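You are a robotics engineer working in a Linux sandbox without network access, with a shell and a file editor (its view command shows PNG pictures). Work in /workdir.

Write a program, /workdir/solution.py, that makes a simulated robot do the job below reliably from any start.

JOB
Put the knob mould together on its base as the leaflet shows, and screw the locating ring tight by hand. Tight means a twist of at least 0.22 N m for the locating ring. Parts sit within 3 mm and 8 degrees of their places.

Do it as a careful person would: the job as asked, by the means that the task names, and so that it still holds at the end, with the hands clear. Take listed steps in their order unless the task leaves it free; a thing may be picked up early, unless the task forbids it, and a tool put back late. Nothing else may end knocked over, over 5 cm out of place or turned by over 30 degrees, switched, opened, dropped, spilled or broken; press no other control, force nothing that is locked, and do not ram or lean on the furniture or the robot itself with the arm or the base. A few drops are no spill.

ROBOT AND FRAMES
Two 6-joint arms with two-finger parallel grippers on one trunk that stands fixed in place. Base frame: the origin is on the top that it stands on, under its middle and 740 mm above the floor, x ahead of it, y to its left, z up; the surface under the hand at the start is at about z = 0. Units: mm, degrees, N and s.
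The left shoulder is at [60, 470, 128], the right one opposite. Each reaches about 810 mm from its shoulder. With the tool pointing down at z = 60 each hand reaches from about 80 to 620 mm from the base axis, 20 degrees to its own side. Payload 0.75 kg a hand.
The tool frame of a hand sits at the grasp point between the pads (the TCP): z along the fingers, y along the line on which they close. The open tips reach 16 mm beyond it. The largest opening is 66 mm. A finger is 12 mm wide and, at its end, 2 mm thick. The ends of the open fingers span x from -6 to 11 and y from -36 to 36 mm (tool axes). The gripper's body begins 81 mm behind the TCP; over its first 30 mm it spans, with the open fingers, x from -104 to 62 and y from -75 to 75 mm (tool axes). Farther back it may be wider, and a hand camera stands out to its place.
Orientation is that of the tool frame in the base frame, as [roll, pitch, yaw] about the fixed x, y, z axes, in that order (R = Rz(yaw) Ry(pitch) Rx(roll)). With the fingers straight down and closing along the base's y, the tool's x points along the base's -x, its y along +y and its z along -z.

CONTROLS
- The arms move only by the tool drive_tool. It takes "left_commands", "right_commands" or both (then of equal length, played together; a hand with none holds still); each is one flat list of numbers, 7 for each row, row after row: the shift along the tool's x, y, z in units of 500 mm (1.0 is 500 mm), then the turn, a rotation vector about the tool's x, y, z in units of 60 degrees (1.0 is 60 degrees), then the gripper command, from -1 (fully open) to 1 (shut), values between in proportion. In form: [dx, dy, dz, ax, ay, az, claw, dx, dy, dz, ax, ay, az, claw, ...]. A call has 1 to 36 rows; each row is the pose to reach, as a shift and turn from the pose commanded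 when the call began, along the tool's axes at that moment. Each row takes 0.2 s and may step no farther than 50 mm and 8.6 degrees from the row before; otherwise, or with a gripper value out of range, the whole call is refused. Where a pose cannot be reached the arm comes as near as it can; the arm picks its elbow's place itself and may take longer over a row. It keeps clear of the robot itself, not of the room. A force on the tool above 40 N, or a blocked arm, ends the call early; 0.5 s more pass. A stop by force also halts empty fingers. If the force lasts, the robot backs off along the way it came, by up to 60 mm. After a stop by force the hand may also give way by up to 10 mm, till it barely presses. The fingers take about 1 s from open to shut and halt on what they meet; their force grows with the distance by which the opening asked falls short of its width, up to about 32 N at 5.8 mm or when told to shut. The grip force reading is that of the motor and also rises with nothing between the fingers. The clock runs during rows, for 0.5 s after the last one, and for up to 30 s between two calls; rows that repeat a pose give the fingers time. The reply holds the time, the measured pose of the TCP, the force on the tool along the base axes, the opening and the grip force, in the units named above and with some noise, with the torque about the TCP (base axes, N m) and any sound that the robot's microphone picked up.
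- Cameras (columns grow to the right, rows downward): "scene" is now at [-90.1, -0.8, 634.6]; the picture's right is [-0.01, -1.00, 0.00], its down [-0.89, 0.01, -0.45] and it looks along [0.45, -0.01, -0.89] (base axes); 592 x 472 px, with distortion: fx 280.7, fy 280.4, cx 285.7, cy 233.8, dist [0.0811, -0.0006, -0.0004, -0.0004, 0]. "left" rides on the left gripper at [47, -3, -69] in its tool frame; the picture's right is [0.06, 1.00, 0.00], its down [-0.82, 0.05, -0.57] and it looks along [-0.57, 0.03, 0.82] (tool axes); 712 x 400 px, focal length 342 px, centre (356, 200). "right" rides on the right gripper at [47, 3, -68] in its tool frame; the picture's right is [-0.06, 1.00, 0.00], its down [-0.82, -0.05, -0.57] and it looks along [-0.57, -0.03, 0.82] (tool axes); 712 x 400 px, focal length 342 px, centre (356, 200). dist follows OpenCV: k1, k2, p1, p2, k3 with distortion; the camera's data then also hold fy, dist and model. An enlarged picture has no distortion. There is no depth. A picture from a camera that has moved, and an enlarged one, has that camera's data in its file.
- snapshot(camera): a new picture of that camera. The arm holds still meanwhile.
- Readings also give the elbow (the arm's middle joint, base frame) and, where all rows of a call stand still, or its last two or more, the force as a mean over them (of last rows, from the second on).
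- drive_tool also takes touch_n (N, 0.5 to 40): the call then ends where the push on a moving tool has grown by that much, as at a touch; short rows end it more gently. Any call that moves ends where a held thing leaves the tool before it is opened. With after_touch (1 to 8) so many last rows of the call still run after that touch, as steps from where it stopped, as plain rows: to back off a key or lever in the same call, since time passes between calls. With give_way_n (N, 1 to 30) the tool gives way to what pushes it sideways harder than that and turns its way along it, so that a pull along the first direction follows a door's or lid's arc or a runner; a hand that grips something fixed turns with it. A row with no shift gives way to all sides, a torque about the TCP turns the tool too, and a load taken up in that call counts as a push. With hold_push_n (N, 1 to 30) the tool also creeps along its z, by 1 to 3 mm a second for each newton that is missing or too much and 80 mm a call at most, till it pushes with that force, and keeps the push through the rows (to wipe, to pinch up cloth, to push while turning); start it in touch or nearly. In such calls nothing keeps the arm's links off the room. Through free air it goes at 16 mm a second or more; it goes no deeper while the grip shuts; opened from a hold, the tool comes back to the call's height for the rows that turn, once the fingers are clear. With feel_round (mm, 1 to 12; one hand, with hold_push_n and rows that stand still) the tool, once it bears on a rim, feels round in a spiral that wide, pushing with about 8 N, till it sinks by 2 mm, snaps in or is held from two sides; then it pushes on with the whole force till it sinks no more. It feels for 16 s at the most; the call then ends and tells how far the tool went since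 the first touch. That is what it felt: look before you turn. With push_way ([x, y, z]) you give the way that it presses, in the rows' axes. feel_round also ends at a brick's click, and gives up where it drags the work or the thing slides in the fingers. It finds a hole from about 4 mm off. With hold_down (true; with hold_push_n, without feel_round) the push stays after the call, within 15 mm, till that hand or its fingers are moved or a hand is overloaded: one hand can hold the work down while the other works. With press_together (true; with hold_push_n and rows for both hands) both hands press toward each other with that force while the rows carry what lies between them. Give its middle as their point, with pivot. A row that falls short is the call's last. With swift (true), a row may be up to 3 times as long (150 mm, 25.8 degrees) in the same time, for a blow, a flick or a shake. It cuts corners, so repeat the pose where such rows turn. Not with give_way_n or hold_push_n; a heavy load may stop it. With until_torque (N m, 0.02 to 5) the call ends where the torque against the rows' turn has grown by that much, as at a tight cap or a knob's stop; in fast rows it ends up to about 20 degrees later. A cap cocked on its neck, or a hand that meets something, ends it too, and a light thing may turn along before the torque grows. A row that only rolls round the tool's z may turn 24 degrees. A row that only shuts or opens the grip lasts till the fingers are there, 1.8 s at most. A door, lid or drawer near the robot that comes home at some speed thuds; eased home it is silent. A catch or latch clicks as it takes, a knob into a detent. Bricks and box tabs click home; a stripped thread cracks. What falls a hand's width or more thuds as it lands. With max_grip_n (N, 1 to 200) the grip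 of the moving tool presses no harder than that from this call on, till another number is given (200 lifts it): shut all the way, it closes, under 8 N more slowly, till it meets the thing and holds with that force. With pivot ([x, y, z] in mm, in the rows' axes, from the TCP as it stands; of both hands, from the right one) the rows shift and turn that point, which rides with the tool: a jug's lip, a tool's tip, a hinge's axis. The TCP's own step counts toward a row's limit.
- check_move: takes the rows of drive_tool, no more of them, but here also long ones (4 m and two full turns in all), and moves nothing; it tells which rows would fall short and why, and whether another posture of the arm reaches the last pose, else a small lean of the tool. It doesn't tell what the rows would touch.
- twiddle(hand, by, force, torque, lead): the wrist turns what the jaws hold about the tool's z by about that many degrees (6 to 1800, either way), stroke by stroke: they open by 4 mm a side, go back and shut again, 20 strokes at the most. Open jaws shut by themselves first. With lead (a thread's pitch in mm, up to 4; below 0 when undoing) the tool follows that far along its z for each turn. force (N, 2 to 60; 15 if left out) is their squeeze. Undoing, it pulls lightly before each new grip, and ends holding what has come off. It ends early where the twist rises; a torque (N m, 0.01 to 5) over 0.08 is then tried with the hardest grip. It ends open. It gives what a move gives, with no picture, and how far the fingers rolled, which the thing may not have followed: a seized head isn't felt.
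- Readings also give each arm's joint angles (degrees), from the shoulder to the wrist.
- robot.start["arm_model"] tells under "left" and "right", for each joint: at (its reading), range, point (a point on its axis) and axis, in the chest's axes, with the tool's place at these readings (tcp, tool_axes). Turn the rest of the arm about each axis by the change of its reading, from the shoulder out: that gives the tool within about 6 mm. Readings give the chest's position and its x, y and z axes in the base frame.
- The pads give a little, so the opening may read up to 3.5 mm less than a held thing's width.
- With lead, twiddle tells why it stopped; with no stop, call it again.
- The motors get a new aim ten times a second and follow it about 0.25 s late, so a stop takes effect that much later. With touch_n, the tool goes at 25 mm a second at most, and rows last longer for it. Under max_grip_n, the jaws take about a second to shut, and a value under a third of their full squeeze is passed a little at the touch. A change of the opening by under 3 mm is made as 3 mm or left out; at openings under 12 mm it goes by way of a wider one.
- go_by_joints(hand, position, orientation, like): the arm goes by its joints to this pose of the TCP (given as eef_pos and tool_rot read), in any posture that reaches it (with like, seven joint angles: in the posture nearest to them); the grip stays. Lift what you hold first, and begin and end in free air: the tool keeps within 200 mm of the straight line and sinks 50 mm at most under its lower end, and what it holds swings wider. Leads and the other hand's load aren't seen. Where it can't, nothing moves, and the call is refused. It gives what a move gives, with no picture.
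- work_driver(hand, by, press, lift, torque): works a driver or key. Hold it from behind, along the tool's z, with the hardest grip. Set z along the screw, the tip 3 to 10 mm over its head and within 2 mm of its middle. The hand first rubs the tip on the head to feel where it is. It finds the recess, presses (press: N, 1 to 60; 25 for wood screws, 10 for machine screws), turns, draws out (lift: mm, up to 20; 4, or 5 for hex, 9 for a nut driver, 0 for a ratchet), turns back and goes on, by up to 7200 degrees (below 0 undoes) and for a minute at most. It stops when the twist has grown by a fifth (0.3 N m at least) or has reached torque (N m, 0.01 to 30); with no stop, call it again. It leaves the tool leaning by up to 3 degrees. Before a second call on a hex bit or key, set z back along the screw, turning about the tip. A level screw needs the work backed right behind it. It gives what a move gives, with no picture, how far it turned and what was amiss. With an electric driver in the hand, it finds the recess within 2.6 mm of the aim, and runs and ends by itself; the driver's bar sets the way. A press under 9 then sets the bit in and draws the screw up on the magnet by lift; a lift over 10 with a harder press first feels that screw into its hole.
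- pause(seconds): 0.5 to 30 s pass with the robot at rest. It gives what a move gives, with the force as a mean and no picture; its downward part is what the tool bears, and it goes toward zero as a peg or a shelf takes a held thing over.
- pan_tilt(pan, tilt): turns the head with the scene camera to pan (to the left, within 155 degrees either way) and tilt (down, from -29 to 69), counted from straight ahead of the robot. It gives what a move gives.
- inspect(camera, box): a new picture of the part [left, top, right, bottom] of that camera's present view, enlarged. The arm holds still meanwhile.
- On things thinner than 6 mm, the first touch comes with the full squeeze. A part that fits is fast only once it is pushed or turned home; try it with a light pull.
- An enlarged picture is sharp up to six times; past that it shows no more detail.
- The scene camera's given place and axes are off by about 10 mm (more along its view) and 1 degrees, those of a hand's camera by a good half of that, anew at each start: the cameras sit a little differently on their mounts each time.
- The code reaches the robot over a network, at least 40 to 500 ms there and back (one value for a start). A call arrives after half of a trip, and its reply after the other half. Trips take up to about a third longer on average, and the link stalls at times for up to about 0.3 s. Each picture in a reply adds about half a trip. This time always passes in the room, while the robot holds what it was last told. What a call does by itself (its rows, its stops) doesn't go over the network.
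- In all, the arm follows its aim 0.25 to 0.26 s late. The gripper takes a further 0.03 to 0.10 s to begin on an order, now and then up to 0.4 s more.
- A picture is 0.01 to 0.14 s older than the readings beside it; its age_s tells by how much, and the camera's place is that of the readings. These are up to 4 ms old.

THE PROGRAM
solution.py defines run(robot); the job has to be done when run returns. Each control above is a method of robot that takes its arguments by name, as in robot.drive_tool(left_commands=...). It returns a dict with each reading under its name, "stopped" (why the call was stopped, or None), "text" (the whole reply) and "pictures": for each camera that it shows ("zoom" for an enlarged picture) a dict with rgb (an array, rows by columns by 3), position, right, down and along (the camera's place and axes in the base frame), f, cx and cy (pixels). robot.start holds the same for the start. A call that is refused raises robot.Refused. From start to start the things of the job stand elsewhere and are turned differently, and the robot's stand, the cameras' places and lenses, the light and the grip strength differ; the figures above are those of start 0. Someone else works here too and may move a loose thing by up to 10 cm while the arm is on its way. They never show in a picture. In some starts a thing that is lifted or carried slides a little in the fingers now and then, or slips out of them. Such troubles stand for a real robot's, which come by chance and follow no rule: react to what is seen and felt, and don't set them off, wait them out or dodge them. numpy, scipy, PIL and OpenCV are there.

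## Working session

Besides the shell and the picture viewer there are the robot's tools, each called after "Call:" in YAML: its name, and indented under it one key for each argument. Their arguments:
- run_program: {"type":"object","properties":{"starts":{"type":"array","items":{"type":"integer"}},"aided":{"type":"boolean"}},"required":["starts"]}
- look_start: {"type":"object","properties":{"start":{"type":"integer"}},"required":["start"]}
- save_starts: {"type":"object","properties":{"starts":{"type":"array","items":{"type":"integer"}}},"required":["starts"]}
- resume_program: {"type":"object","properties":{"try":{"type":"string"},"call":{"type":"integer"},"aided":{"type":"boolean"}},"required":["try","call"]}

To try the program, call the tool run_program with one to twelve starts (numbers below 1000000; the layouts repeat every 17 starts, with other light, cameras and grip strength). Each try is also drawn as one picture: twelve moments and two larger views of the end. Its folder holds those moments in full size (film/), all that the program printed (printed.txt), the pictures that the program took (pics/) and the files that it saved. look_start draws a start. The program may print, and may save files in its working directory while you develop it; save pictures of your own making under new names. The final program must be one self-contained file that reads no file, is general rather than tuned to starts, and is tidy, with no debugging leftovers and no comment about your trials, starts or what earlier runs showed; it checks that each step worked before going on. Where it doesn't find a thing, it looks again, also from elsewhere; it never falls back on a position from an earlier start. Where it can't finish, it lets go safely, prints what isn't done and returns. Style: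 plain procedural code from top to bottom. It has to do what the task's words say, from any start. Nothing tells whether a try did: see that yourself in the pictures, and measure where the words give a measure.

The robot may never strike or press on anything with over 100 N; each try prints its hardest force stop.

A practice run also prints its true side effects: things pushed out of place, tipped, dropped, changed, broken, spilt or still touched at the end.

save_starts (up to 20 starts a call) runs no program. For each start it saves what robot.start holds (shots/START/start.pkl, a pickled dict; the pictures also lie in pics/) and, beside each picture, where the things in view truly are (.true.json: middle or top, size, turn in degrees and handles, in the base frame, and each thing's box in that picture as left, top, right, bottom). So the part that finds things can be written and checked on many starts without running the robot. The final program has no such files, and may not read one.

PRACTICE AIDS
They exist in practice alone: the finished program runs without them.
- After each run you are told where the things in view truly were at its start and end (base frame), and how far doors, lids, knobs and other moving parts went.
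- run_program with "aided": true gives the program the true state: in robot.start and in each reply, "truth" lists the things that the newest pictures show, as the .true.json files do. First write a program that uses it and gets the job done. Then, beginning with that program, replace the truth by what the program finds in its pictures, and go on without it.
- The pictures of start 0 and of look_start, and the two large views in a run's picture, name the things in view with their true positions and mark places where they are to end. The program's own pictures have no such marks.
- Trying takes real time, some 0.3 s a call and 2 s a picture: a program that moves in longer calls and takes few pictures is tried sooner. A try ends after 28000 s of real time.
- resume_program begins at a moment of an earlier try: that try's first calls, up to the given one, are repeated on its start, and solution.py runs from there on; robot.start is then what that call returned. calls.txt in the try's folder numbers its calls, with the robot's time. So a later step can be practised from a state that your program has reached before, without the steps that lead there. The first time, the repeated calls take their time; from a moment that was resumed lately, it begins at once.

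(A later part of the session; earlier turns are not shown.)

```bash
cd /workdir; cat src/h_find.py src/i_grip.py
```

```text
# ---------------------------------------------------------------- the first look round

# Camera x, y (toward the arm's own side), azimuth and pitch.
SCAN = [(250, 300, 0, -15), (250, 200, 0, 3), (250, 200, 0, 20), (280, 140, 0, -10), (160, 150, 0, -15),
        (160, 260, -90, -10), (110, 250, -90, -15), (330, 300, -90, -10), (330, 280, 70, 0), (280, 480, 0, -15)]


def wake(robot):
    start = robot.start
    arms = {name: new_arm(start, name) for name in ('left', 'right')}
    world = {'robot': robot, 'arms': arms, 'sights': [], 'things': [], 'tall': robot_solids(arms),
             'unknown': [box(150, 600, -650, 650, 0, 72)]}
    take_readings(world, start)
    for name, arm in sorted(arms.items(), key=lambda item: -item[1]['side'] * true_tool(item[1])[1, 3]):
        arm['home'] = inverse(arm, shift(230, 360 * arm['side'], 310) @ tool_axes(-30 * DEG * arm['side'], 0))
        go_home(world, arm)
    return world


def scan(world, arm, poses):
    views = []
    for x, y, azimuth, pitch in poses:
        q = inverse(arm, shift(x, y * arm['side'], 380) @ tool_axes(azimuth * arm['side'] * DEG, pitch * DEG) @ shift(-47, 0, 69))
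        if joint_room(q) > 0:
            glide(world, arm, [q])
            views.append(snap(world, arm))
    glide(world, arm, [arm['home']])
    return views


def tall_things(world, views):
    """The leaflets, which slope back from a long straight foot, and the big things of the neighbours."""
    shown, bare, colour = table_map(views, 2.0)
    taken = (shown > 0) & (bare <= 0.25 * shown)
    signal = np.where(shown > 0, taken * 2.0 - 1, 0.3)
    pattern = [((0, 70, -210, 210), 0.5), ((-14, 0, -210, 210), -0.3), ((0, 40, 210, 240), -0.1), ((0, 40, -240, -210), -0.1)]
    solids = []
    for score, place in matches(signal, pattern, np.arange(-24, 25, 2) * DEG, 3, 380):
        if score > 0.55 and place[0, 3] > 300:
            solids += placed(place, [LEAFLET])
    cells = np.dstack([*(np.indices(GRID) * CELL + CORNER[:, None, None])])
    aside = (abs(cells[..., 1] - world['base']['pose'][1, 3]) > 570) & (cells[..., 0] > 185)
    for patch in patches(cv2.morphologyEx(np.uint8(taken & aside), cv2.MORPH_OPEN, np.ones((15, 15))), colour):
        (x0, y0), (x1, y1) = patch['cells'].min(0), patch['cells'].max(0)
        if patch['area'] > 3000 and clearance([post(*patch['middle'], 2, 0, 5)], solids + world['tall']) > 0:
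            solids.append(box(x0, x1, y0, y1, 0, 270))
    return solids


def calibration_views(world, arm):
    """Look at the base in postures like those of the work."""
    target = carry(world['base']['pose'], (0, 0, 20))
    for swing, pitch, distance, row in ((0, 10, 300, 200), (55, 5, 260, 130), (0, 35, 270, 170), (-55, 20, 260, 130),
                                        (90, -5, 240, 90), (25, -10, 230, 200), (-25, 45, 300, 120), (-90, 0, 240, 90)):
        q = viewpoint(arm, target, radial(arm, target) + swing * DEG * arm['side'], pitch * DEG, distance, row)
        if go_look(world, arm, q):
            view = snap(world, arm)
            sight_base(world, view)
            yield view
    park(world, arm)


def look_round(world):
    views = []
    for arm in world['arms'].values():
        own = scan(world, arm, SCAN)
        fit_mount(arm, own)
        views += [place_view(view) for view in own]
    if not find_base(world, views):
        raise Trouble('the base is not to be seen')
    world['base'].update(kind='base', model=BASE, state='fitted')
    world['things'].append(world['base'])
    for view in views:
        sight_base(world, view)
    leaflets = tall_things(world, [place_view(view) for view in views])
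    world['tall'] += leaflets
    for view in views:
        view['blockers'] += leaflets
    for arm in world['arms'].values():
        views += calibration_views(world, arm)
    return [place_view(view) for view in views]


def likeness_map(views, part):
    """How much each cell of the table has the colour of a part."""
    total, shown = np.zeros(GRID), np.zeros(GRID)
    for view in views:
        like = np.exp(-(((colours(view) - np.float32(part['colour'])) / np.float32(part['spread'])) ** 2).sum(2))
        flat, seen = from_above(view, like, part['top'][2])
        total, shown = total + flat * seen, shown + seen
    return total / np.maximum(shown, 1)


def candidates(world, views, kind):
    """Where the views show something with the colour and the size of a part, the likeliest first."""
    part = PARTS[kind]
    x, y = np.array(part['top'][:2]) / 2
    pattern = [((-x, x, -y, y), 1.0), ((x + 4, x + 14, -y, y), -0.3), ((-x - 14, -x - 4, -y, y), -0.3),
               ((-x, x, y + 4, y + 14), -0.3), ((-x, x, -y - 14, -y - 4), -0.3)]
    yaws = np.arange(0, 180, 4) * DEG if y > x else [0.0]
    return [(score, place) for score, place in matches(likeness_map(views, part), pattern, yaws, 8, x + y / 2 + 8)
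            if score > 0.12 and abs(place[1, 3] - world['base']['pose'][1, 3]) < 600
            and clearance(placed(place, [box(-x / 2, x / 2, -y / 2, y / 2, 2, 10)]), obstacles(world)) > 0]


def fit_alone(view, thing, frame, spread):
    """Fit a thing to one view; spread is how far it may have shifted and turned in that frame."""
    def layout(x):
        return [view['camera']], [frame @ from_vector(x * spread) @ invert(frame) @ thing['pose']]
    x = search([view], [thing['model']], layout, np.zeros(6), range(6))
    fit = refine([view], [thing['model']], layout, x, (6, 4, 2.5, 1.5))
    fit['pose'] = layout(fit['x'])[1][0]
    return fit


def aligned(view, fixed, thing):
    """A view with its camera corrected on things that are fixed, which that thing may partly hide."""
    rest = dict(view, camera=view['arm']['sway'] @ view['camera'],
                blockers=view['blockers'] + placed(thing['pose'], thing['model']['solids']))
    fit = fit_camera(rest, [other['model'] for other in fixed], [other['pose'] for other in fixed], 2.5, 0.6 * DEG)
    return dict(view, camera=fit['camera'])


def fit_held(views, fixed, thing, frame, spread):
    """Measure how a held thing lies over fixed ones, from the holding hand's view and the watching hand's.
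    Returns its pose, or None if the views do not bear it out."""
    models, places = [other['model'] for other in [thing] + fixed], [other['pose'] for other in fixed]
    sways = [views[0]['arm']['sway'], aligned(views[1], fixed, thing)['camera'] @ invert(views[1]['camera'])]

    def layout(x):
        moved = [swayed(sway, frame[:3, 3], x[6 * k + 6:6 * k + 12], 1.5, 0.4 * DEG) for k, sway in enumerate(sways)]
        place = moved[0] @ frame @ from_vector(x[:6] * spread) @ invert(frame) @ thing['pose']
        return [sway @ view['camera'] for sway, view in zip(moved, views)], [place] + places

    x = np.r_[fit_alone(views[0], thing, frame, spread)['x'], np.zeros(12)]
    fit = refine(views, models, layout, search(views, models, layout, x, [0, 2, 4, 6, 7, 8, 9, 10, 11]), (6, 4, 2.5, 1.5))
    cameras, poses = layout(fit['x'])
    show(views, cameras, models, poses, thing['kind'], fit)  #dev
    if fit['borne'][:, 0].sum() < 0.6 * max(fit['sought'][:, 0].sum(), 50) \
            or fit['borne'][1].sum() < 0.5 * max(fit['sought'][1].sum(), 100):
        return None
    for view, camera in zip(views, cameras):
        view['arm']['sway'] = camera @ invert(view['camera'])
    return poses[0]


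def lying(kind, point, yaw):
    """The pose of a round part on its side, with its middle over a point of what it lies on."""
    return shift(*point) @ turn(2, yaw) @ shift(z=PARTS[kind]['model']['radius']) @ turn(1, math.pi / 2) @ shift(z=-PARTS[kind]['model']['length'] / 2)


def middle(thing):
    return carry(thing['pose'], (0, 0, PARTS[thing['kind']]['top'][2] * 0.6))


def extent(thing):
    return max(PARTS[thing['kind']]['top']) + 10


def locate(world, view, thing, doubt):
    """Refine the pose of a loose thing from one view. Returns whether the view shows it."""
    view = dict(view, blockers=view['blockers'] + thing_solids(world, [thing]))
    spread = np.array([doubt, doubt, 1.5, 0.5 * DEG, 0.5 * DEG, doubt / 80 * (thing['kind'] not in ROUND or not upright(thing['pose']))])
    fit = fit_alone(view, thing, shift(*middle(thing)), spread)
    show([view], [view['camera']], [thing['model']], [fit['pose']], thing['kind'], fit)  #dev
    if fit['support'][0] < 0.62 or fit['borne'].sum() < 40:
        return False
    thing['pose'] = fit['pose']
    return True


def look_at(world, point, span, distance=250, swings=(0, 35, -35, 70, -70)):
    """Enlarged views of a point, from one side after another."""
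    for arm in sorted(world['arms'].values(), key=lambda arm: norm(point - arm['shoulder'])):
        for swing in swings:
            for pitch in (15, -5, 35, -22):
                q = viewpoint(arm, point, radial(arm, point) + swing * DEG, pitch * DEG, distance, 110)
                eye = (forward(arm, q) @ arm['mount'])[:3, 3]
                if joint_room(q) > 0 and not hidden(world['tall'] + arm['foot'], eye, point[None]).any():
                    park(world, other_arm(world, arm))
                    if go_look(world, arm, q):
                        yield snap(world, arm, point, span)
                        break


def examine(world, thing, doubt=7.0, looks=2):
    """Look closely at where a loose thing is thought to be. Returns whether it is there."""
    views = look_at(world, middle(thing), extent(thing) + 5 * doubt, 200 + extent(thing) / 2)
    return any(locate(world, view, thing, doubt) for view in itertools.islice(views, looks))


def new_thing(kind, place):
    return {'kind': kind, 'model': PARTS[kind]['model'], 'pose': place, 'state': 'loose', 'tried': []}


def of_kind(world, kind, state=None):
    return [thing for thing in world['things'] if thing['kind'] == kind and state in (None, thing['state'])]


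def find_parts(world, views, kind):
    for _, place in candidates(world, views, kind)[:4]:
        thing = new_thing(kind, place)
        if len(of_kind(world, kind)) < PARTS[kind]['count'] and examine(world, thing) \
                and all(norm(middle(thing) - middle(other)) > 12 for other in of_kind(world, kind)):
            world['things'].append(thing)


def find_rods(world, rack):
    """See which holes of the rack hold pins and which pillars."""
    for hole in RACK_HOLES[:2] + RACK_HOLES[:1:-1]:
        rods = [new_thing(kind, rack['pose'] @ hole) for kind in ('guide pillar', 'ejector pin')
                if len(of_kind(world, kind)) < PARTS[kind]['count']]
        for view in itertools.islice(look_at(world, carry(rack['pose'] @ hole, (0, 0, 42)), 65, 200), 2 * bool(rods)):
            found = next((thing for thing in rods if locate(world, view, thing, 1.5)), None)
            if found:
                world['things'].append(found)
                break


def find_again(world, thing):
    """Look round the place where a part was last."""
    world['things'] = [other for other in world['things'] if other is not thing]
    views = list(itertools.islice(look_at(world, middle(thing) * (1, 1, 0), None, 340), 3))
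    dump(views, thing)  #dev
    if 'colour' in PARTS[thing['kind']]:
        find_parts(world, views, thing['kind'])


def find_missing(world, kind):
    """Look over the whole table again."""
    views = []
    for arm in world['arms'].values():
        park(world, other_arm(world, arm))
        park(world, arm)
        views += scan(world, arm, SCAN)
    if 'colour' in PARTS[kind]:
        find_parts(world, views, kind)
    if not of_kind(world, kind, 'loose'):
        raise Trouble(f'no {kind} is to be seen')


def fitted(world):
    return [thing for thing in world['things'] if thing['state'] == 'fitted']


def find_mould(world):
    """See where the base stands now, with all that is fitted on it."""
    base, parts = world['base']['pose'], fitted(world)
    models = [part['model'] for part in parts]
    for view in itertools.islice(look_at(world, carry(base, (0, 0, 20)), None, 340), 4):
        shown, bare, _ = table_map([view], 14.0)
        pattern = [((-45, 45, -100, 100), 1.0), ((-57, 57, -112, 112), -0.7)]
        found = matches((shown > 0) & (bare == 0), pattern, heading(base[:, 0]) + np.arange(-40, 41, 4) * DEG, 4, 40)
        for guess in [base] + [place for _, place in found if norm((place - base)[:2, 3]) < 130]:
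            fit, places = {'camera': view['camera']}, [guess @ invert(base) @ part['pose'] for part in parts]
            for reach, angle in ((9, 3 * DEG), (4, 2 * DEG)):
                fit = fit_camera(dict(view, camera=fit['camera']), models, places, reach, angle)
            show([view], [fit['camera']], models, places, 'mould', fit)  #dev
            if shows_base(view, fit, guess):
                seen = view['camera'] @ invert(fit['camera']) @ guess
                print('  MOULD', (to_vector(invert(base) @ seen) / np.repeat([1, DEG], 3)).round(1))  #dev
                if abs(carry(seen, (0, 100, 0)) - carry(base, (0, 100, 0))).max() + norm((seen - base)[:2, 3]) > 6:
                    for part in parts:
                        part['pose'] = shift(*seen[:2, 3]) @ turn(2, heading(seen[:, 0])) @ invert(base) @ part['pose']
                return


def survey(world):
    views = look_round(world)
    for kind in PARTS:
        if 'colour' in PARTS[kind]:
            find_parts(world, views, kind)
    for rack in of_kind(world, 'rack'):
        find_rods(world, rack)
    world['unknown'] = []


# ---------------------------------------------------------------- choosing a grip

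def grip_pose(kind, pitch, spin):
    """The tool in a part's frame: the part's axis runs between the pads, the fingertips stay at their height."""
    cross = 2.5 + 4 * math.sin(pitch)
    height = PARTS[kind]['hold'][1] + max((10 - cross) * math.sin(pitch), (-4 - cross) * math.sin(pitch))
    return turn(2, spin) @ shift(z=height) @ tool_axes(0, pitch) @ shift(-cross, 0, -16)


def lying_grip(kind, place, pitch):
    """The same for a part that lies on its side; the fingertips reach a little past its axis."""
    tool = place @ grip_pose(kind, pitch, math.pi * (pitch < 0))
    tips = place[2, 3] - min(5.5, PARTS[kind]['model']['radius'] - 0.6)
    return invert(place) @ shift(z=tips - carry(tool, [(-0.4, 0, 16), (9.4, 0, 16)])[:, 2].min()) @ tool


def spins(kind):
    return np.arange(0, 360, 15) * DEG if kind in ROUND else np.array([90, -90]) * DEG


def turnings(kind, place):
    """The poses in which an upright part looks just the same."""
    return [place @ turn(2, spin - spins(kind)[0]) for spin in spins(kind)]


def opening(kind):
    return min(66, PARTS[kind]['hold'][0] + 20)


def drawn_back(tool, gap):
    way = UP - tool[:3, 2]
    return shift(*way / norm(way) * gap) @ tool


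def strain(q):
    """How awkward a posture is."""
    if joint_room(q) < 2 * DEG:
        return math.inf
    q = q / DEG
    return (q[3] / 60) ** 2 + (q[5] / 200) ** 2 + (max(0, 55 - q[2]) / 20) ** 2 + max(0, 1 - joint_room(q * DEG) / 0.2) ** 2


def leeway(arm, tool, width, around):
    """The room round a hand that comes to this pose or leaves it. The fingers need less of it."""
    gaps = []
    for stop in (tool, drawn_back(tool, 20), drawn_back(tool, 45), shift(z=45) @ tool):
        q = inverse(arm, stop)
        solids = arm_solids(arm, q, width)
        gaps += [room(arm, solids[2:4] + solids[2:], around), clearance(solids[:2], around) + 8, joint_room(q) * 1000]
    return min(gaps)


def easiest(world, arm, thing, tools):
    """The cost and the number of the best of these tool poses on a part."""
    around, best = surroundings(world, arm, [thing]), (math.inf, 0)
    for cost, k in sorted((strain(inverse(arm, tool)), k) for k, tool in enumerate(tools)):
        if cost < best[0]:
            gap = leeway(arm, tools[k], opening(thing['kind']), around)
            best = min(best, (cost + np.interp(gap, (2, 9, 22), (6, 0.5, 0)) if gap > 2 else math.inf, k))
    return best


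def grip_choices(kind, start, end):
    """Sets of grips that serve alike, each with its cost and the part's pose that it refers to."""
    if upright(start):
        for pitch in (20, 10, 0, 30, 40, 50, -10, -20, -30):
            yield ((pitch - 18) / 25) ** 2, start, [grip_pose(kind, pitch * DEG, spin) for spin in spins(kind)]
    else:
        flipped = start @ shift(z=PARTS[kind]['model']['length']) @ turn(0, math.pi)
        for place, pitch in itertools.product([start, flipped][:1 + (kind in REVERSIBLE)],
                                              (48, 54, 60, -50, -56) if upright(end) else (90, 75, 105)):
            yield 0.5 * (pitch < 0), place, [lying_grip(kind, place, pitch * DEG)]


def carry_plans(world, thing, start, ends, choices=None):
    """Ways to take a part from a pose to any one of some others."""
    plans, choices = [], choices or grip_choices(thing['kind'], start, ends[0])
    for arm, (cost, place, grips) in itertools.product(world['arms'].values(), choices):
        first, k = easiest(world, arm, thing, [place @ grip for grip in grips])
        last, j = easiest(world, arm, thing, [end @ grips[k] for end in ends]) if first < math.inf else (0, 0)
        if first + last < math.inf:
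            again = sum(name == arm['name'] and norm(way - (place @ grips[k])[:3, 2]) < 0.15 for name, way in thing['tried'])
            plans.append({'cost': cost + first + 1.5 * last + again, 'arm': arm, 'thing': thing, 'start': place,
                          'grip': grips[k], 'end': ends[j]})
    return plans


def within_reach(world, arm, tool):
    """Whether the robot lets the arm come to a pose, even if that turns out to be a little nearer to its foot."""
    inward = radial(arm, tool[:3, 3]) + math.pi
    tool = shift(12 * math.cos(inward), 12 * math.sin(inward)) @ tool
    stops = [inverse(arm, stop) for stop in (drawn_back(tool, 45), tool)]
    return allowed(world, arm, [raised(arm, stops[0], 200)] + stops)


def best_plan(world, plans, tries=12):
    """The cheapest plan for which the robot lets the arm go to both ends, or None."""
    for plan in sorted(plans, key=lambda plan: plan['cost'])[:tries]:
        if all(within_reach(world, plan['arm'], plan[stop] @ plan['grip']) for stop in ('start', 'end')):
            return plan
    return None


def seat_plans(world, thing, start, seat):
    """A spring that was picked up lying is let go on its pin, where the leaning hand still has room."""
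    early = 30 * (thing['kind'] == 'spring' and not upright(start))
    return carry_plans(world, thing, start, turnings(thing['kind'], seat @ shift(z=early)))


def free_spots(world, thing, count):
    """Bare places on the table, some way apart, near the part and the base."""
    base, here, around = world['base']['pose'], middle(thing), obstacles(world, thing)
    spots = []
    for spot in sorted((shift(x, y) for x in range(110, 440, 20) for y in range(-400, 401, 20)),
                       key=lambda spot: norm(spot[:3, 3] - here) + 1.5 * norm(spot[:3, 3] - base[:3, 3])):
        if len(spots) < count and all(norm(spot - other) > 70 for other in spots) \
                and clearance([post(*spot[:2, 3], extent(thing) / 2 + 30, 0, 30)], around) > 0:
            spots.append(spot)
    return spots


def relay_plans(world, thing, seat):
    """Ways to put a part down where it can be taken better; their cost includes the way on from there."""
    kind, plans = thing['kind'], []
    if upright(thing['pose']):
        stops = [turnings(kind, spot) for spot in free_spots(world, thing, 12)]
    else:
        stops = [[lying(kind, spot[:3, 3], yaw * DEG)] for spot in free_spots(world, thing, 5) for yaw in range(0, 360, 30)]
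    for ends in stops:
        onward = min((plan['cost'] for plan in seat_plans(world, thing, ends[0], seat)), default=math.inf)
        if onward < 8:
            plans += [dict(plan, cost=plan['cost'] + onward + 0.5) for plan in carry_plans(world, thing, thing['pose'], ends)]
    return plans


def drag_plan(world, thing, seat):
    """A way to take a plate near one end and draw it over the table to where there is room for the hand."""
    kind, start, around = thing['kind'], thing['pose'], obstacles(world, thing)
    choices = [(abs(pitch - 10) / 60 + abs(share), start,
                [shift(y=share * PARTS[kind]['top'][1]) @ grip_pose(kind, pitch * DEG, spin)])
               for share in (0.25, -0.25, 0.37, -0.37) for pitch in range(-40, 50, 10) for spin in spins(kind)]
    for distance, angle in itertools.product((50, 80, 110, 150), np.arange(0, 360, 30) * DEG):
        way = [shift(gone * math.cos(angle), gone * math.sin(angle)) @ start for gone in range(0, distance + 1, 10)]
        gaps = [clearance(placed(place, thing['model']['solids']), around) for place in way]
        if min(gaps[1:]) > min(gaps[0] - 1, 8) and way[-1][0, 3] > 60 \
                and best_plan(world, [plan for plan in seat_plans(world, thing, way[-3], seat) if plan['cost'] < 3], 2):
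            return best_plan(world, carry_plans(world, thing, start, way[-1:], choices), len(choices))
    return None
```

```bash
cd /workdir; cat src/b_fit.py src/f_see.py
```

```text
# ---------------------------------------------------------------- edge models and their fit to pictures

# An edge is a row of points [x, y, z, step to the next point, depth under the surface that it is seen in].

def segment(start, end):
    start, end = np.array(start, float), np.array(end, float)
    count = max(2, int(norm(end - start)))
    step = (end - start) / count
    return np.c_[start + np.outer(np.arange(1, count), step), np.tile(np.r_[step, 0], (count - 1, 1))]


def circle(x, y, z, radius, depth=0.0):
    count = int(2 * math.pi * radius) + 12
    angles = np.arange(count) * 2 * math.pi / count
    cos, sin, step, none = np.cos(angles), np.sin(angles), 2 * math.pi * radius / count, np.zeros(count)
    return np.c_[x + radius * cos, y + radius * sin, z + none, -step * sin, step * cos, none, depth + none]


def loop(x0, x1, y0, y1, z):
    corners = [(x0, y0, z), (x1, y0, z), (x1, y1, z), (x0, y1, z)]
    return list(zip(corners, corners[1:] + corners))


def shape(boxes=(), rods=(), rims=(), lines=(), cores=()):
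    """Boxes (x0, x1, y0, y1, z0, z1) and upright rods (x, y, radius, z0, z1) show edges and hide what is
    behind them. Rims (x, y, z, radius[, depth]) and lines only show; cores only hide."""
    lines = list(lines)
    for x0, x1, y0, y1, z0, z1 in boxes:
        lines += loop(x0, x1, y0, y1, z0) + loop(x0, x1, y0, y1, z1)
        lines += [((x, y, z0), (x, y, z1)) for x in (x0, x1) for y in (y0, y1)]
    return {'edges': np.vstack([circle(*rim) for rim in rims] + [segment(*line) for line in lines]), 'rods': rods,
            'solids': [box(*sides) for sides in boxes] + [post(*rod) for rod in rods] + list(cores)}


def outline(model, eye):
    edges = [model['edges']]
    for x, y, radius, z0, z1 in model['rods']:
        away = eye[:2] - (x, y)
        spread = math.acos(min(1.0, radius / max(norm(away), 1e-6)))
        for angle in (heading(away) + spread, heading(away) - spread):
            foot = (x + radius * math.cos(angle), y + radius * math.sin(angle))
            edges.append(segment((*foot, z0), (*foot, z1)))
    return np.vstack(edges)


def project(view, points):
    """Pixels of points that are given in the camera's frame."""
    return points[..., :2] / np.maximum(points[..., 2:], 1.0) * view['f'] + view['centre']


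def rays(view, pixels):
    pixels = np.asarray(pixels, float)
    flat = (pixels - view['centre']) / view['f']
    return np.concatenate([flat, np.ones(pixels.shape[:-1] + (1,))], -1)


def on_level(view, pixels, height):
    """Where the rays through these pixels meet a level plane."""
    way, eye = rays(view, pixels) @ view['camera'][:3, :3].T, view['camera'][:3, 3]
    return eye + way * (height - eye[2]) / np.minimum(way[..., 2:], -0.02)


def inside(view, pixels, margin=4):
    return ((pixels > margin) & (pixels < np.array(view['rgb'].shape[1::-1]) - 1 - margin)).all(-1)


def visible(view, camera, model, place, blockers):
    """The edge points of a model that a view shows, and the edges' normals in the picture."""
    relative = invert(camera) @ place
    edges = outline(model, invert(relative)[:3, 3])
    near = carry(relative, edges[:, :3])
    pixels = project(view, near)
    step = project(view, near + edges[:, 3:6] @ relative[:3, :3].T) - pixels
    length = np.linalg.norm(step, axis=1)
    keep = inside(view, pixels) & (near[:, 2] > 20) & (length * near[:, 2] > 0.15 * view['f'])
    keep &= np.diff(np.cumsum(np.minimum(length, 4) * keep) // 4, prepend=-1) > 0
    keep[keep] = view['clear'][tuple((pixels[keep, ::-1] // 4).astype(int).T)]
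    keep[keep] = ~hidden(blockers, camera[:3, 3], carry(place, edges[keep, :3] + edges[keep, 6:] * UP))
    return edges[keep, :3], step[keep, ::-1] * (1, -1) / length[keep, None]


def toned(view):
    return cv2.GaussianBlur(cv2.sqrt(np.float32(view['rgb']) + 4) * 8, (0, 0), 0.8)


def edge_field(view, blur):
    """The way across the edges near each pixel, as a vector with twice its angle."""
    image = toned(view)
    gx, gy = cv2.Sobel(image, -1, 1, 0) / 8, cv2.Sobel(image, -1, 0, 1) / 8
    field = np.dstack([(gx * gx - gy * gy).sum(2), 2 * (gx * gy).sum(2)])
    field /= (gx * gx + gy * gy).sum(2)[..., None] + 6
    return cv2.GaussianBlur(field, (0, 0), blur)


def nearest_edges(image, pixels, normals, reach):
    """How far along each normal the likeliest edge lies, and whether there is one."""
    steps = np.arange(-reach - 1.5, reach + 1.6, 0.5)
    profile = 0
    for side in (-1.5, 0, 1.5):
        line = (pixels + side * normals[:, ::-1] * (1, -1))[:, None] + steps[:, None] * normals[:, None]
        profile = profile + cv2.remap(image, line.astype(np.float32), None, cv2.INTER_CUBIC,
                                      borderMode=cv2.BORDER_REPLICATE) / 3
    slope, steps = np.linalg.norm(profile[:, 2:] - profile[:, :-2], axis=2), steps[2:-2]
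    before, here, after = slope[:, :-2], slope[:, 1:-1], slope[:, 2:]
    merit = ((here >= before) & (here > after) & (here > 1.8)) * np.minimum(here, 12) ** 0.7 \
        * np.exp(-(steps / reach) ** 2)
    best = np.arange(len(pixels)), merit.argmax(1)
    bend = np.minimum(before[best] - 2 * here[best] + after[best], -1e-6)
    return steps[best[1]] + 0.25 * (before[best] - after[best]) / bend, merit[best] > 0


def sightings(views, models, layout, x):
    """For each view and model: the pixels and normals of its visible edges, and how they move with x."""
    cameras, places = layout(x)
    nudged = [layout(x + 1e-3 * unit) for unit in np.eye(len(x))]
    solids = [solid for model, place in zip(models, places) for solid in placed(place, model['solids'])]
    found = []
    for i, view in enumerate(views):
        for j, model in enumerate(models):
            points, normals = visible(view, cameras[i], model, places[j], solids + view['blockers'])
            if len(points) > 2:
                pixels = project(view, carry(invert(cameras[i]) @ places[j], points))
                moved = [project(view, carry(invert(c[i]) @ p[j], points)) for c, p in nudged]
                depth = float(np.median(carry(invert(cameras[i]) @ places[j], points)[:, 2]))
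                found.append({'view': i, 'model': j, 'pixels': pixels, 'normals': normals,
                              'slopes': (np.array(moved) - pixels) / 1e-3, 'noise': 0.3 + 0.06 * view['f'] / depth})
    return found


def search(views, models, layout, x, free, tries=3000):
    """Vary the free entries of x widely, then ever less, for the most edges under the models' outlines."""
    random, x, free = np.random.default_rng(0), np.array(x, float), list(free)
    seen = [s for s in sightings(views, models, layout, x) if abs(s['slopes'][free]).max() > 0.05]
    if not seen:
        return x
    trials = np.vstack([np.zeros(len(free)), random.normal(size=(tries, len(free)))]).astype(np.float32)
    spread = max(np.median(np.linalg.norm(np.linalg.norm(s['slopes'][free], axis=0), axis=1)) for s in seen)
    for blur in (min(5.0, 1.5 + spread / 8), min(3.0, 1.2 + spread / 16), 1.3, 1.0):
        fields = {i: edge_field(views[i], blur) for i in {s['view'] for s in seen}}
        merit = -0.004 / blur * ((x[free] + trials) ** 2).sum(1)
        for s in seen:
            some = slice(None, None, 1 + len(s['pixels']) // 200)
            nx, ny = s['normals'][some].T
            pixels = s['pixels'][some] + np.tensordot(trials, s['slopes'][free][:, some], 1)
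            field = cv2.remap(fields[s['view']], pixels.astype(np.float32), None, cv2.INTER_LINEAR)
            share = math.sqrt(len(s['pixels'])) / sum(math.sqrt(len(t['pixels'])) for t in seen)
            merit += share * (field[..., 0] * (nx * nx - ny * ny) + field[..., 1] * 2 * nx * ny).mean(1)
        best = trials[np.argsort(-merit)[:25]]
        jitter = random.normal(size=(tries // 50, 25, len(free))) * random.uniform(0.1, 1, (tries // 50, 25, 1))
        sway = np.maximum(np.max([abs(s['slopes'][free]).mean(1).max(1) for s in seen], 0), 2 * blur)
        trials = np.vstack([best, (best + jitter * 1.5 * blur / sway).reshape(-1, len(free))]).astype(np.float32)
    x[free] += best[0]
    return x


def refine(views, models, layout, x, reaches=(4, 2.5, 1.5)):
    """Pull the models onto the nearest edges. layout(x) gives the poses of the cameras and of the models;
    x is expected to be about 0 +- 1. Returns x, its covariance and, per view and model, the edge points
    that were borne out and those that were looked for."""
    x, images = np.array(x, float), [toned(view) for view in views]
    weight, borne, sought = np.eye(len(x)), *np.zeros((2, len(views), len(models)))
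    for reach in reaches:
        seen = sightings(views, models, layout, x)
        for s in seen:
            s['gaps'], s['met'] = nearest_edges(images[s['view']], s['pixels'], s['normals'], reach + s['noise'])
            s['rows'] = (s['slopes'] * s['normals']).sum(2).T
        step = np.zeros(len(x))
        for _ in range(6):
            weight, pull = np.eye(len(x)), -x
            for s in seen:
                miss = (s['gaps'] - s['rows'] @ step) / max(s['noise'] * 1.5, reach * 0.4)
                trust = s['met'] / (1 + miss ** 2) ** 2 / s['noise'] ** 2 / max(1.0, len(miss) / 60)
                weight, pull = weight + (s['rows'].T * trust) @ s['rows'], pull + (s['rows'].T * trust) @ s['gaps']
                borne[s['view'], s['model']] = (s['met'] & (abs(miss) < 1.3)).sum()
                sought[s['view'], s['model']] = len(miss)
            step = np.linalg.solve(weight, pull)
        x += step
    return {'x': x, 'covariance': np.linalg.inv(weight), 'borne': borne, 'sought': sought,
            'support': borne.sum(0) / np.maximum(sought.sum(0), 12)}


# ---------------------------------------------------------------- taking pictures and calibrating the arms

def as_view(world, arm, picture):
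    other = other_arm(world, arm)
    view = {'arm': arm, 'rgb': picture['rgb'], 'f': picture['f'], 'read': arm['read'], 'width': arm['width'],
            'centre': np.array([picture['cx'], picture['cy']]) - 0.5,
            'blockers': arm_solids(other, other['q'], other['width']) + world['tall']}
    return place_view(view)


def place_view(view):
    """Work out where the camera stood, and which parts of its picture the robot left clear."""
    arm = view['arm']
    view['camera'] = forward(arm, view['read'] + joint_error(arm, view['read'])) @ arm['mount']
    rows, columns = np.mgrid[2:view['rgb'].shape[0] + 2:4, 2:view['rgb'].shape[1] + 2:4]
    ways = rays(view, np.c_[columns.ravel(), rows.ravel()])
    covered = hidden(placed(invert(arm['mount']), finger_solids(round(view['width']), 1.0)), np.zeros(3), ways * 200)
    view['clear'] = cv2.erode((~covered).reshape(rows.shape).astype(np.uint8), np.ones((3, 3))) > 0
    return view


def snap(world, arm, centre=None, span=None):
    """A picture of the hand's camera; with a centre and a span (mm), enlarged to show about that much."""
    if span is None:
        return as_view(world, arm, world['robot'].snapshot(camera=arm['name'])['pictures'][arm['name']])
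    whole = arm['lens']
    near = carry(invert(true_tool(arm) @ arm['mount']), centre)
    half = whole['size'] / 2 * np.clip(span * whole['f'] / max(near[2], 30) / whole['size'][1], 1 / 6, 0.9)
    middle = np.clip(project(whole, near), half, whole['size'] - half)
    reply = world['robot'].inspect(camera=arm['name'], box=[int(edge) for edge in (*middle - half, *middle + half)])
    return as_view(world, arm, reply['pictures']['zoom'])


def fit_mount(arm, views):
    """Find the camera's true place on the hand from the fingers, which stay dark in all pictures."""
    rgb = np.minimum(np.sort([view['rgb'] for view in views], 0)[-2], 110)
    view = {'rgb': rgb, 'f': views[0]['f'], 'centre': views[0]['centre'], 'clear': views[0]['clear'] | True,
            'blockers': []}
    models = [finger_model(views[0]['width'])]
    for scale, reaches in ((1, (12, 8, 4, 2)), (0.4, (4, 2)), (0.2, (4, 2, 1.5))):
        def layout(x):
            return [arm['mount'] @ from_vector(x * scale * np.array([6, 6, 7, 0.04, 0.04, 0.04]))], [np.eye(4)]
        fit = refine([view], models, layout, search([view], models, layout, np.zeros(6), range(6), tries=6000),
                     reaches=reaches)
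        arm['mount'] = layout(fit['x'])[0][0]
    if fit['support'][0] < 0.7:
        raise Trouble(f"the {arm['name']} camera does not show its fingers")


def swayed(camera, about, x, reach, angle):
    """A camera's pose, shifted and turned about a point by x times reach (mm) and angle."""
    return shift(*about) @ from_vector(x * np.repeat([reach, angle], 3)) @ shift(*-np.array(about)) @ camera


def fit_camera(view, models, places, reach, angle):
    """Correct a view's camera on things whose places are known."""
    def layout(x):
        return [swayed(view['camera'], places[0][:3, 3], x, reach, angle)], places
    x = search([view], models, layout, np.zeros(6), range(6), tries=4000 if reach > 3 else 1000)
    fit = refine([view], models, layout, x, (8, 4, 2.5, 1.5) if reach > 3 else (3, 2, 1.5))
    fit['camera'] = layout(fit['x'])[0][0]
    fit['spread'] = np.sqrt(np.diag(fit['covariance'])) * np.repeat([reach, angle], 3)
    return fit


def calibrate(world):
    """Find the joints' errors and the base's place from all sights of the base so far."""
    arms = list(world['arms'].values())
    start = world['base']['pose']

    def misses(x):
        for k, arm in enumerate(arms):
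            arm['offset'] = x[12 * k:12 * k + 6] * 2.5 * DEG
            arm['give'] = x[12 * k + 6:12 * k + 12] * DEG
        world['base']['pose'] = shift(*x[24:26] * 50) @ start @ turn(2, x[26] * 0.2)
        rows = [x]
        for sight in world['sights']:
            arm = sight['arm']
            camera = forward(arm, sight['read'] + joint_error(arm, sight['read'])) @ arm['mount']
            miss = to_vector(invert(world['base']['pose']) @ camera @ sight['base'])
            sight['miss'] = miss  #dev
            rows.append(miss / np.hypot(sight['spread'], np.repeat([0.6, 0.15 * DEG], 3)))
        return np.concatenate(rows)

    x = np.r_[np.concatenate([np.r_[arm['offset'] / 2.5, arm['give']] for arm in arms]) / DEG, 0, 0, 0]
    x = least_squares(misses, x, max_nfev=4).x
    misses(least_squares(misses, x, loss='soft_l1', f_scale=2, max_nfev=8).x)
    for arm in arms:
        arm['q'] = arm['read'] + joint_error(arm, arm['read'])


def note_sight(world, view, fit, base):
    world['sights'].append({'arm': view['arm'], 'read': view['read'], 'base': invert(fit['camera']) @ base,
                            'spread': fit['spread']})


# ---------------------------------------------------------------- finding things on the table

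CELL, CORNER, GRID = 2.0, np.array([-60.0, -680.0]), (390, 710)


def colours(view):
    """Per pixel: green over red, green over blue and brightness, in logarithms, less those of the table."""
    if 'colours' not in view:
        red, green, blue = np.log(cv2.GaussianBlur(view['rgb'].astype(np.float32), (0, 0), 0.8) + 8).transpose(2, 0, 1)
        tones = np.dstack([green - red, green - blue, (red + green + blue) / 3])
        table = tones[(tones[..., 0] > 0.2) & (tones[..., 1] > 0.05)]
        view['colours'] = np.float16(tones - (np.median(table[::7], 0) if len(table) > 2000 else (0.43, 0.25, 4.5)))
    return np.float32(view['colours'])


def from_above(view, image, height):
    """A view's image as it lies on a level plane, and which cells of that plane the view shows."""
    if 'table' not in view:
        rows, columns = np.indices(view['clear'].shape) * 4 + 2
        pixels = np.c_[columns.ravel(), rows.ravel()]
        points, eye = on_level(view, pixels, 10.0), view['camera'][:3, 3]
        shown = (carry(invert(view['camera']), points)[:, 2] < 2.3 * eye[2]) & view['clear'].ravel()
        shown[shown] = ~hidden(view['blockers'], eye, points[shown])
        view['table'] = cv2.resize(np.uint8(shown.reshape(rows.shape)), image.shape[1::-1])
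    lens = np.array([[view['f'], 0, view['centre'][0]], [0, view['f'], view['centre'][1]], [0, 0, 1]])
    cells = np.array([[0, CELL, CORNER[0]], [CELL, 0, CORNER[1]], [0, 0, height], [0, 0, 1]])
    flat, shown = (cv2.warpPerspective(np.float32(layer), lens @ invert(view['camera'])[:3] @ cells, GRID[::-1],
                                       flags=cv2.WARP_INVERSE_MAP | cv2.INTER_LINEAR) for layer in (image, view['table']))
    return flat, shown > 0.99


def table_map(views, height):
    """The table from above: how many views show each cell, in how many it is bare, and its colour if not."""
    shown, bare, colour = np.zeros(GRID), np.zeros(GRID), np.zeros(GRID + (3,))
    for view in views:
        tones, seen = from_above(view, colours(view), height)
        plain = np.hypot(tones[..., 0], tones[..., 1]) < 0.27
        shown += seen
        bare += seen & plain
        colour += tones * (seen & ~plain)[..., None]
    return shown, bare, colour / np.maximum(shown - bare, 1)[..., None]


def patches(mask, colour):
    """The connected patches of a mask of the table, each with its middle, size, turn and colour."""
    mask = cv2.morphologyEx(mask.astype(np.uint8), cv2.MORPH_OPEN, np.ones((2, 2)))
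    count, labels, stats, _ = cv2.connectedComponentsWithStats(mask)
    found = []
    for label in np.flatnonzero(stats[1:, 4] >= 12) + 1:
        cells = np.argwhere(labels == label)
        middle, size, angle = cv2.minAreaRect((cells * CELL + CORNER).astype(np.float32))
        found.append({'middle': np.array(middle), 'length': max(size) + CELL, 'width': min(size) + CELL,
                      'yaw': (angle + 90 * (size[1] > size[0])) * DEG, 'area': len(cells) * CELL ** 2,
                      'colour': np.median(colour[labels == label], 0), 'cells': cells * CELL + CORNER})
    return found


def matches(signal, pattern, yaws, count, apart):
    """The places on the table where a pattern of weighted rectangles (x0, x1, y0, y1) fits a signal best."""
    reach = int(max(math.hypot(max(-x0, x1), max(-y0, y1)) for (x0, x1, y0, y1), _ in pattern) / CELL) + 1
    across, along = np.mgrid[-reach:reach + 1, -reach:reach + 1] * CELL
    best, best_yaw = np.full(GRID, -9.0), np.zeros(GRID)
    for yaw in yaws:
        x, y = across * math.cos(yaw) + along * math.sin(yaw), along * math.cos(yaw) - across * math.sin(yaw)
        areas = [((x >= x0) & (x < x1) & (y >= y0) & (y < y1), weight) for (x0, x1, y0, y1), weight in pattern]
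        kernel = sum(area * weight / area.sum() for area, weight in areas)
        score = cv2.filter2D(np.float32(signal), -1, np.float32(kernel), borderType=cv2.BORDER_CONSTANT)
        best, best_yaw = np.maximum(best, score), np.where(score > best, yaw, best_yaw)
    found = []
    for _ in range(count):
        cell = np.unravel_index(best.argmax(), GRID)
        found.append((best[cell], shift(*np.array(cell) * CELL + CORNER) @ turn(2, best_yaw[cell])))
        cv2.circle(best, (int(cell[1]), int(cell[0])), int(apart / CELL), -9.0, -1)
    return found


def bare_round(view, camera, model, place):
    """The share of the table just round a model that a view shows to be bare."""
    corners = np.array(model['solids'])[:, 1, :, :2].reshape(-1, 2)
    (x0, y0), (x1, y1) = corners.min(0) - 6, corners.max(0) + 6
    points = carry(place, np.vstack([segment(*line) for line in loop(x0, x1, y0, y1, 0)])[::3, :3])
    pixels = project(view, carry(invert(camera), points[~hidden(placed(place, model['solids']), camera[:3, 3], points)]))
    columns, rows = pixels[inside(view, pixels)].astype(int).T
    tones = colours(view)[rows, columns][view['clear'][rows // 4, columns // 4]]
    return (np.hypot(tones[:, 0], tones[:, 1]) < 0.27).sum() / max(len(tones), 0.25 * len(points))


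def shows_base(view, fit, place):
    return fit['support'][0] > 0.55 and fit['borne'].sum() > 110 and bare_round(view, fit['camera'], BASE, place) > 0.8


def base_guesses(view):
    """Where a view has the base, going by its grey patches of about that size."""
    shown, bare, colour = table_map([view], 14.0)
    for patch in patches((shown > 0) & (bare == 0) & (abs(colour[..., 2]) < 0.8), colour):
        if 9000 < patch['area'] < 32000 and patch['length'] > 130 and 70 < patch['width'] < 140:
            missing = max(0.0, 100 - patch['length'] / 2) // 15 * 15
            for slip in {missing, -missing}:
                place = shift(*patch['middle']) @ turn(2, patch['yaw'] + math.pi / 2) @ shift(y=slip)
                fit = fit_camera(view, [BASE], [place], 9, 3 * DEG)
                fit = fit_camera(dict(view, camera=fit['camera']), [BASE], [place], 4, 2 * DEG)
                if shows_base(view, fit, place):
                    yield {'view': view, 'fit': fit, 'place': place,
                           'pose': view['camera'] @ invert(fit['camera']) @ place}


def find_base(world, views):
    """Find the base in pictures of arms that are not calibrated yet. Returns whether it was found."""
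    guesses = [guess for view in views for guess in base_guesses(view)]

    def near(one):
        return [other for other in guesses if norm(one['pose'][:3, 3] - other['pose'][:3, 3]) < 70]
    if not guesses:
        return False
    best = max(guesses, key=lambda one: sum(other['fit']['borne'].sum() for other in near(one)))
    yaw = (heading(best['pose'][:, 0]) + math.pi / 2) % math.pi - math.pi / 2
    world['base'] = {'pose': shift(*best['pose'][:2, 3]) @ turn(2, yaw)}
    for guess in near(best):
        flip = math.pi * (guess['pose'][:3, 0] @ world['base']['pose'][:3, 0] < 0)
        note_sight(world, guess['view'], guess['fit'], guess['place'] @ turn(2, flip))
    calibrate(world)
    return True


def sight_base(world, view):
    """Add a view of the bare base to the calibration, if it shows it."""
    place = world['base']['pose']
    known = sum(sight['arm'] is view['arm'] for sight in world['sights'])
    fit = {'camera': place_view(view)['camera']}
    for reach in (20, 8, 4)[min(known, 2):]:
        fit = fit_camera(dict(view, camera=fit['camera']), [BASE], [place], reach, min(reach / 4, 3) * DEG)
    if shows_base(view, fit, place):
        world['sights'] = [sight for sight in world['sights'] if sight['read'] is not view['read']]
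        note_sight(world, view, fit, place)
        calibrate(world)
```

```bash
cd /workdir; cat dev/job_main.py dev/hooks.py dev/lib.py dev/lg.py dev/build.py dev/exp_main.py; ls runs; df -h /workdir | tail -1; nproc; free -g
```

```text
def run(robot):
    np.set_printoptions(precision=2,suppress=True,linewidth=170)
    sys.stdout=open('out.txt','w',buffering=1)
    first=0
    try:
        if robot.start['clock']>1:
            first,world=pickle.load(open(open('/workdir/dev/resume.txt').read().strip(),'rb'));world['robot']=robot
            for t in world['things'][1:]: t['model']=PARTS[t['kind']]['model'];t.setdefault('tried',[])
        else:
            world=wake(robot);survey(world)
            print('found',len(world['things'])-1)
        for k,row in enumerate(STEPS+STEPS[-1:]):
            if k<first: continue
            STEP[0]=k;checkpoint(world,'step');print('STEP',k,row[0],round(world['clock']),'fit',SHOWN[0]+1)
            do_step(world,row,advance if k<13 else screw_tight)
        park_both(world)
        print('DONE')
    except Exception as e: traceback.print_exc(file=sys.stdout);print('FAILED',e)
    print('cpu',round(time.process_time()),'mem',resource.getrusage(0).ru_maxrss//1000)
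def overlay(view,camera,models,places,blockers=(),k=1,im=None):
    if im is None: im=cv2.resize(view['rgb'],None,fx=k,fy=k,interpolation=cv2.INTER_CUBIC)
    solids=list(blockers)+[s for m,p in zip(models,places) for s in placed(p,m['solids'])]
    for n,(m,p) in enumerate(zip(models,places)):
        pts,_=visible(view,camera,m,p,solids)
        for u,v in project(view,carry(invert(camera)@p,pts)):
            cv2.circle(im,(int(((u+.5)*k-.5)*16),int(((v+.5)*k-.5)*16)),10,[(255,0,255),(0,255,255),(255,255,0)][n%3],-1,cv2.LINE_AA,4)
    return im

SHOWN=[0]
def show(views,cameras,models,places,label,fit):
    SHOWN[0]+=1
    ims=[overlay(v,c,models,places,v['blockers']) for v,c in zip(views,cameras)]
    cv2.putText(ims[0],f"{SHOWN[0]} {label} {fit['support'].round(2)}",(5,18),cv2.FONT_HERSHEY_SIMPLEX,0.55,(255,255,0),1,cv2.LINE_AA)
    cv2.imwrite(f'fit{SHOWN[0]:03d}.jpg',np.hstack(ims)[:,:,::-1],[1,88])
    if fit["support"][0]<0.7: print(f"  fit{SHOWN[0]:03d} {label} sup {fit['support'].round(2)} n {fit['borne'][:,0].astype(int)} x {fit['x'][:6].round(1)}")
LOG=[]
VERBOSE=0
def odd(reply):
    for l in reply['text'].split('\n'):
        if not l.startswith(('clock','left_','right_','chest','head pan','stops so far','left joints allow','right joints allow')): print('   >>',l[:260])
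import pickle,time,os,resource,traceback,sys
STEP=[0];DUMPS=[0]
def checkpoint(world,tag):
    name=f"w_{STEP[0]:02d}_{tag}_{world['clock']:.0f}.pkl"
    pickle.dump((STEP[0],{k:v for k,v in world.items() if k!='robot'}),open(name,'wb'))
    if tag!='step': print('   checkpoint',name)
def dump(views,thing):
    DUMPS[0]+=1
    pickle.dump((views,thing),open(f'views{DUMPS[0]}.pkl','wb'))
    if views: cv2.imwrite(f'views{DUMPS[0]}.jpg',np.hstack([v['rgb'] for v in views[:2]])[:,:,::-1]);print('   dumped',DUMPS[0],thing['pose'][:3,3])
import os,sys,glob,pickle,time
os.environ['OPENBLAS_NUM_THREADS']='1'
_root=os.path.dirname(os.path.dirname(os.path.abspath(__file__)))
for _f in sorted(glob.glob(_root+'/src/*.py')): exec(compile(open(_f).read(),_f,'exec'))
exec(open(_root+'/dev/hooks.py').read())
from mont import mont
np.set_printoptions(precision=2,suppress=True,linewidth=170)
def scanlog(s): return pickle.load(open(glob.glob(f'{_root}/runs/01[01]_start{s}/log.pkl')[0],'rb'))
def scanworld(s):
    L=scanlog(s);world={'arms':{n:new_arm(L[0],n) for n in('left','right')},'sights':[]};views=[]
    for d in L[1:]:
        take_readings(world,d['reply']);views.append(as_view(world,world['arms'][d['side']],d['pic']))
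    for arm in world['arms'].values(): fit_mount(arm,[v for v in views if v['arm'] is arm])
    for v in views: place_view(v)
    return world,views
import sys,re
# usage: lg.py run_dir from_step to_step [all]
d,a,b=sys.argv[1],int(sys.argv[2]),int(sys.argv[3]);full=len(sys.argv)>4;k=-1;na=0;low=[]
def flush():
    global na,low
    if na: print(f'  ({na} not allowed)');na=0
    if low: print('  low',' '.join(low));low=[]
for l in open(f'/workdir/runs/{d}/out.txt'):
    l=re.sub(r'(?<=\S) +',' ',l.rstrip()).replace('[ ','[').replace('. ',' ').replace('.]',']')
    if l.startswith('STEP'): k=int(l.split()[1])
    if not a<=k<=b: continue
    if l.startswith('NOT ALLOWED'): na+=1;continue
    if l.startswith('  lower'):
        if full: m=re.match(r'  lower (\S+) \[(\S+) (\S+) (\S+).*\] (\S+)',l);low.append(f'{m[1]}:({m[2]},{m[3]},{m[4]}){m[5]}N')
        continue
    if l.startswith(('  miss','  fit')) and not full: continue
    if l.startswith(('    ','Traceback','During')) or 'checkpoint' in l or not l: continue
    if l.startswith('  File'): l='  at '+' '.join(l.split()[3:])
    flush();print(l[:150] if not l.startswith('  SEAT') else l[:l.index(']')+1]+' '+str(max(eval(l[l.index(']')+1:l.rindex(']')+1].strip()))))
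flush()
import glob,sys,os
root=os.path.dirname(os.path.dirname(os.path.abspath(__file__)))
def text(final=False,skip=()):
    out=''
    for f in sorted(glob.glob(root+'/src/*.py')):
        if os.path.basename(f) in skip: continue
        for l in open(f):
            if final and l.rstrip().endswith('#dev'): continue
            out+=l
    return out
if __name__=='__main__':
    final='final' in sys.argv
    t=text(final)
    if not final: t+='\n'+open(root+'/dev/hooks.py').read()
    for a in sys.argv[1:]:
        if a.endswith('.py'): t+='\n'+open(a).read()
    compile(t,'solution.py','exec');open(root+'/solution.py','w').write(t);print(t.count('\n'),'lines')
def run(robot):
    np.set_printoptions(precision=2,suppress=True,linewidth=170)
    sys.stdout=open('out.txt','w',buffering=1)
    first,world=pickle.load(open(open('/workdir/dev/resume.txt').read().strip(),'rb'));world['robot']=robot
    for t in world['things'][1:]: t['model']=PARTS[t['kind']]['model']
    STEP[0]=first
    try: exec(open('/workdir/dev/exp.py').read(),dict(globals(),world=world,robot=robot))
    except Exception as e: traceback.print_exc(file=sys.stdout);print('FAILED',e)
    pickle.dump(LOG,open('log.pkl','wb'))
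002_start0
003_start0
004_start0
005_start0
006_start0
007_start0
008_start0
009_start0
010_start0
010_start1
010_start10
010_start11
010_start2
010_start3
010_start4
010_start5
010_start6
010_start7
010_start8
010_start9
011_start12
011_start13
011_start14
011_start15
011_start16
012_start0
012_start4
012_start7
013_start0
013_start3
013_start6
014_start0
015_start0
015_start12
015_start8
016_start0
016_start10
016_start3
016_start7
017_start11
017_start4
018_start11
018_start4
018_start7
019_start17
019_start19
019_start28
019_start29
019_start31
019_start32
020_start28
021_start28
022_start28
023_start28
024_start28
025_start28
026_start34
026_start35
026_start36
026_start37
026_start39
026_start40
026_start43
026_start46
026_start48
026_start49
/dev/vda        252G  4.7G   77G   6% /
2
               total        used        free      shared  buff/cache   available
Mem:               3           0           3           0           0           3
Swap:              0           0           0
```

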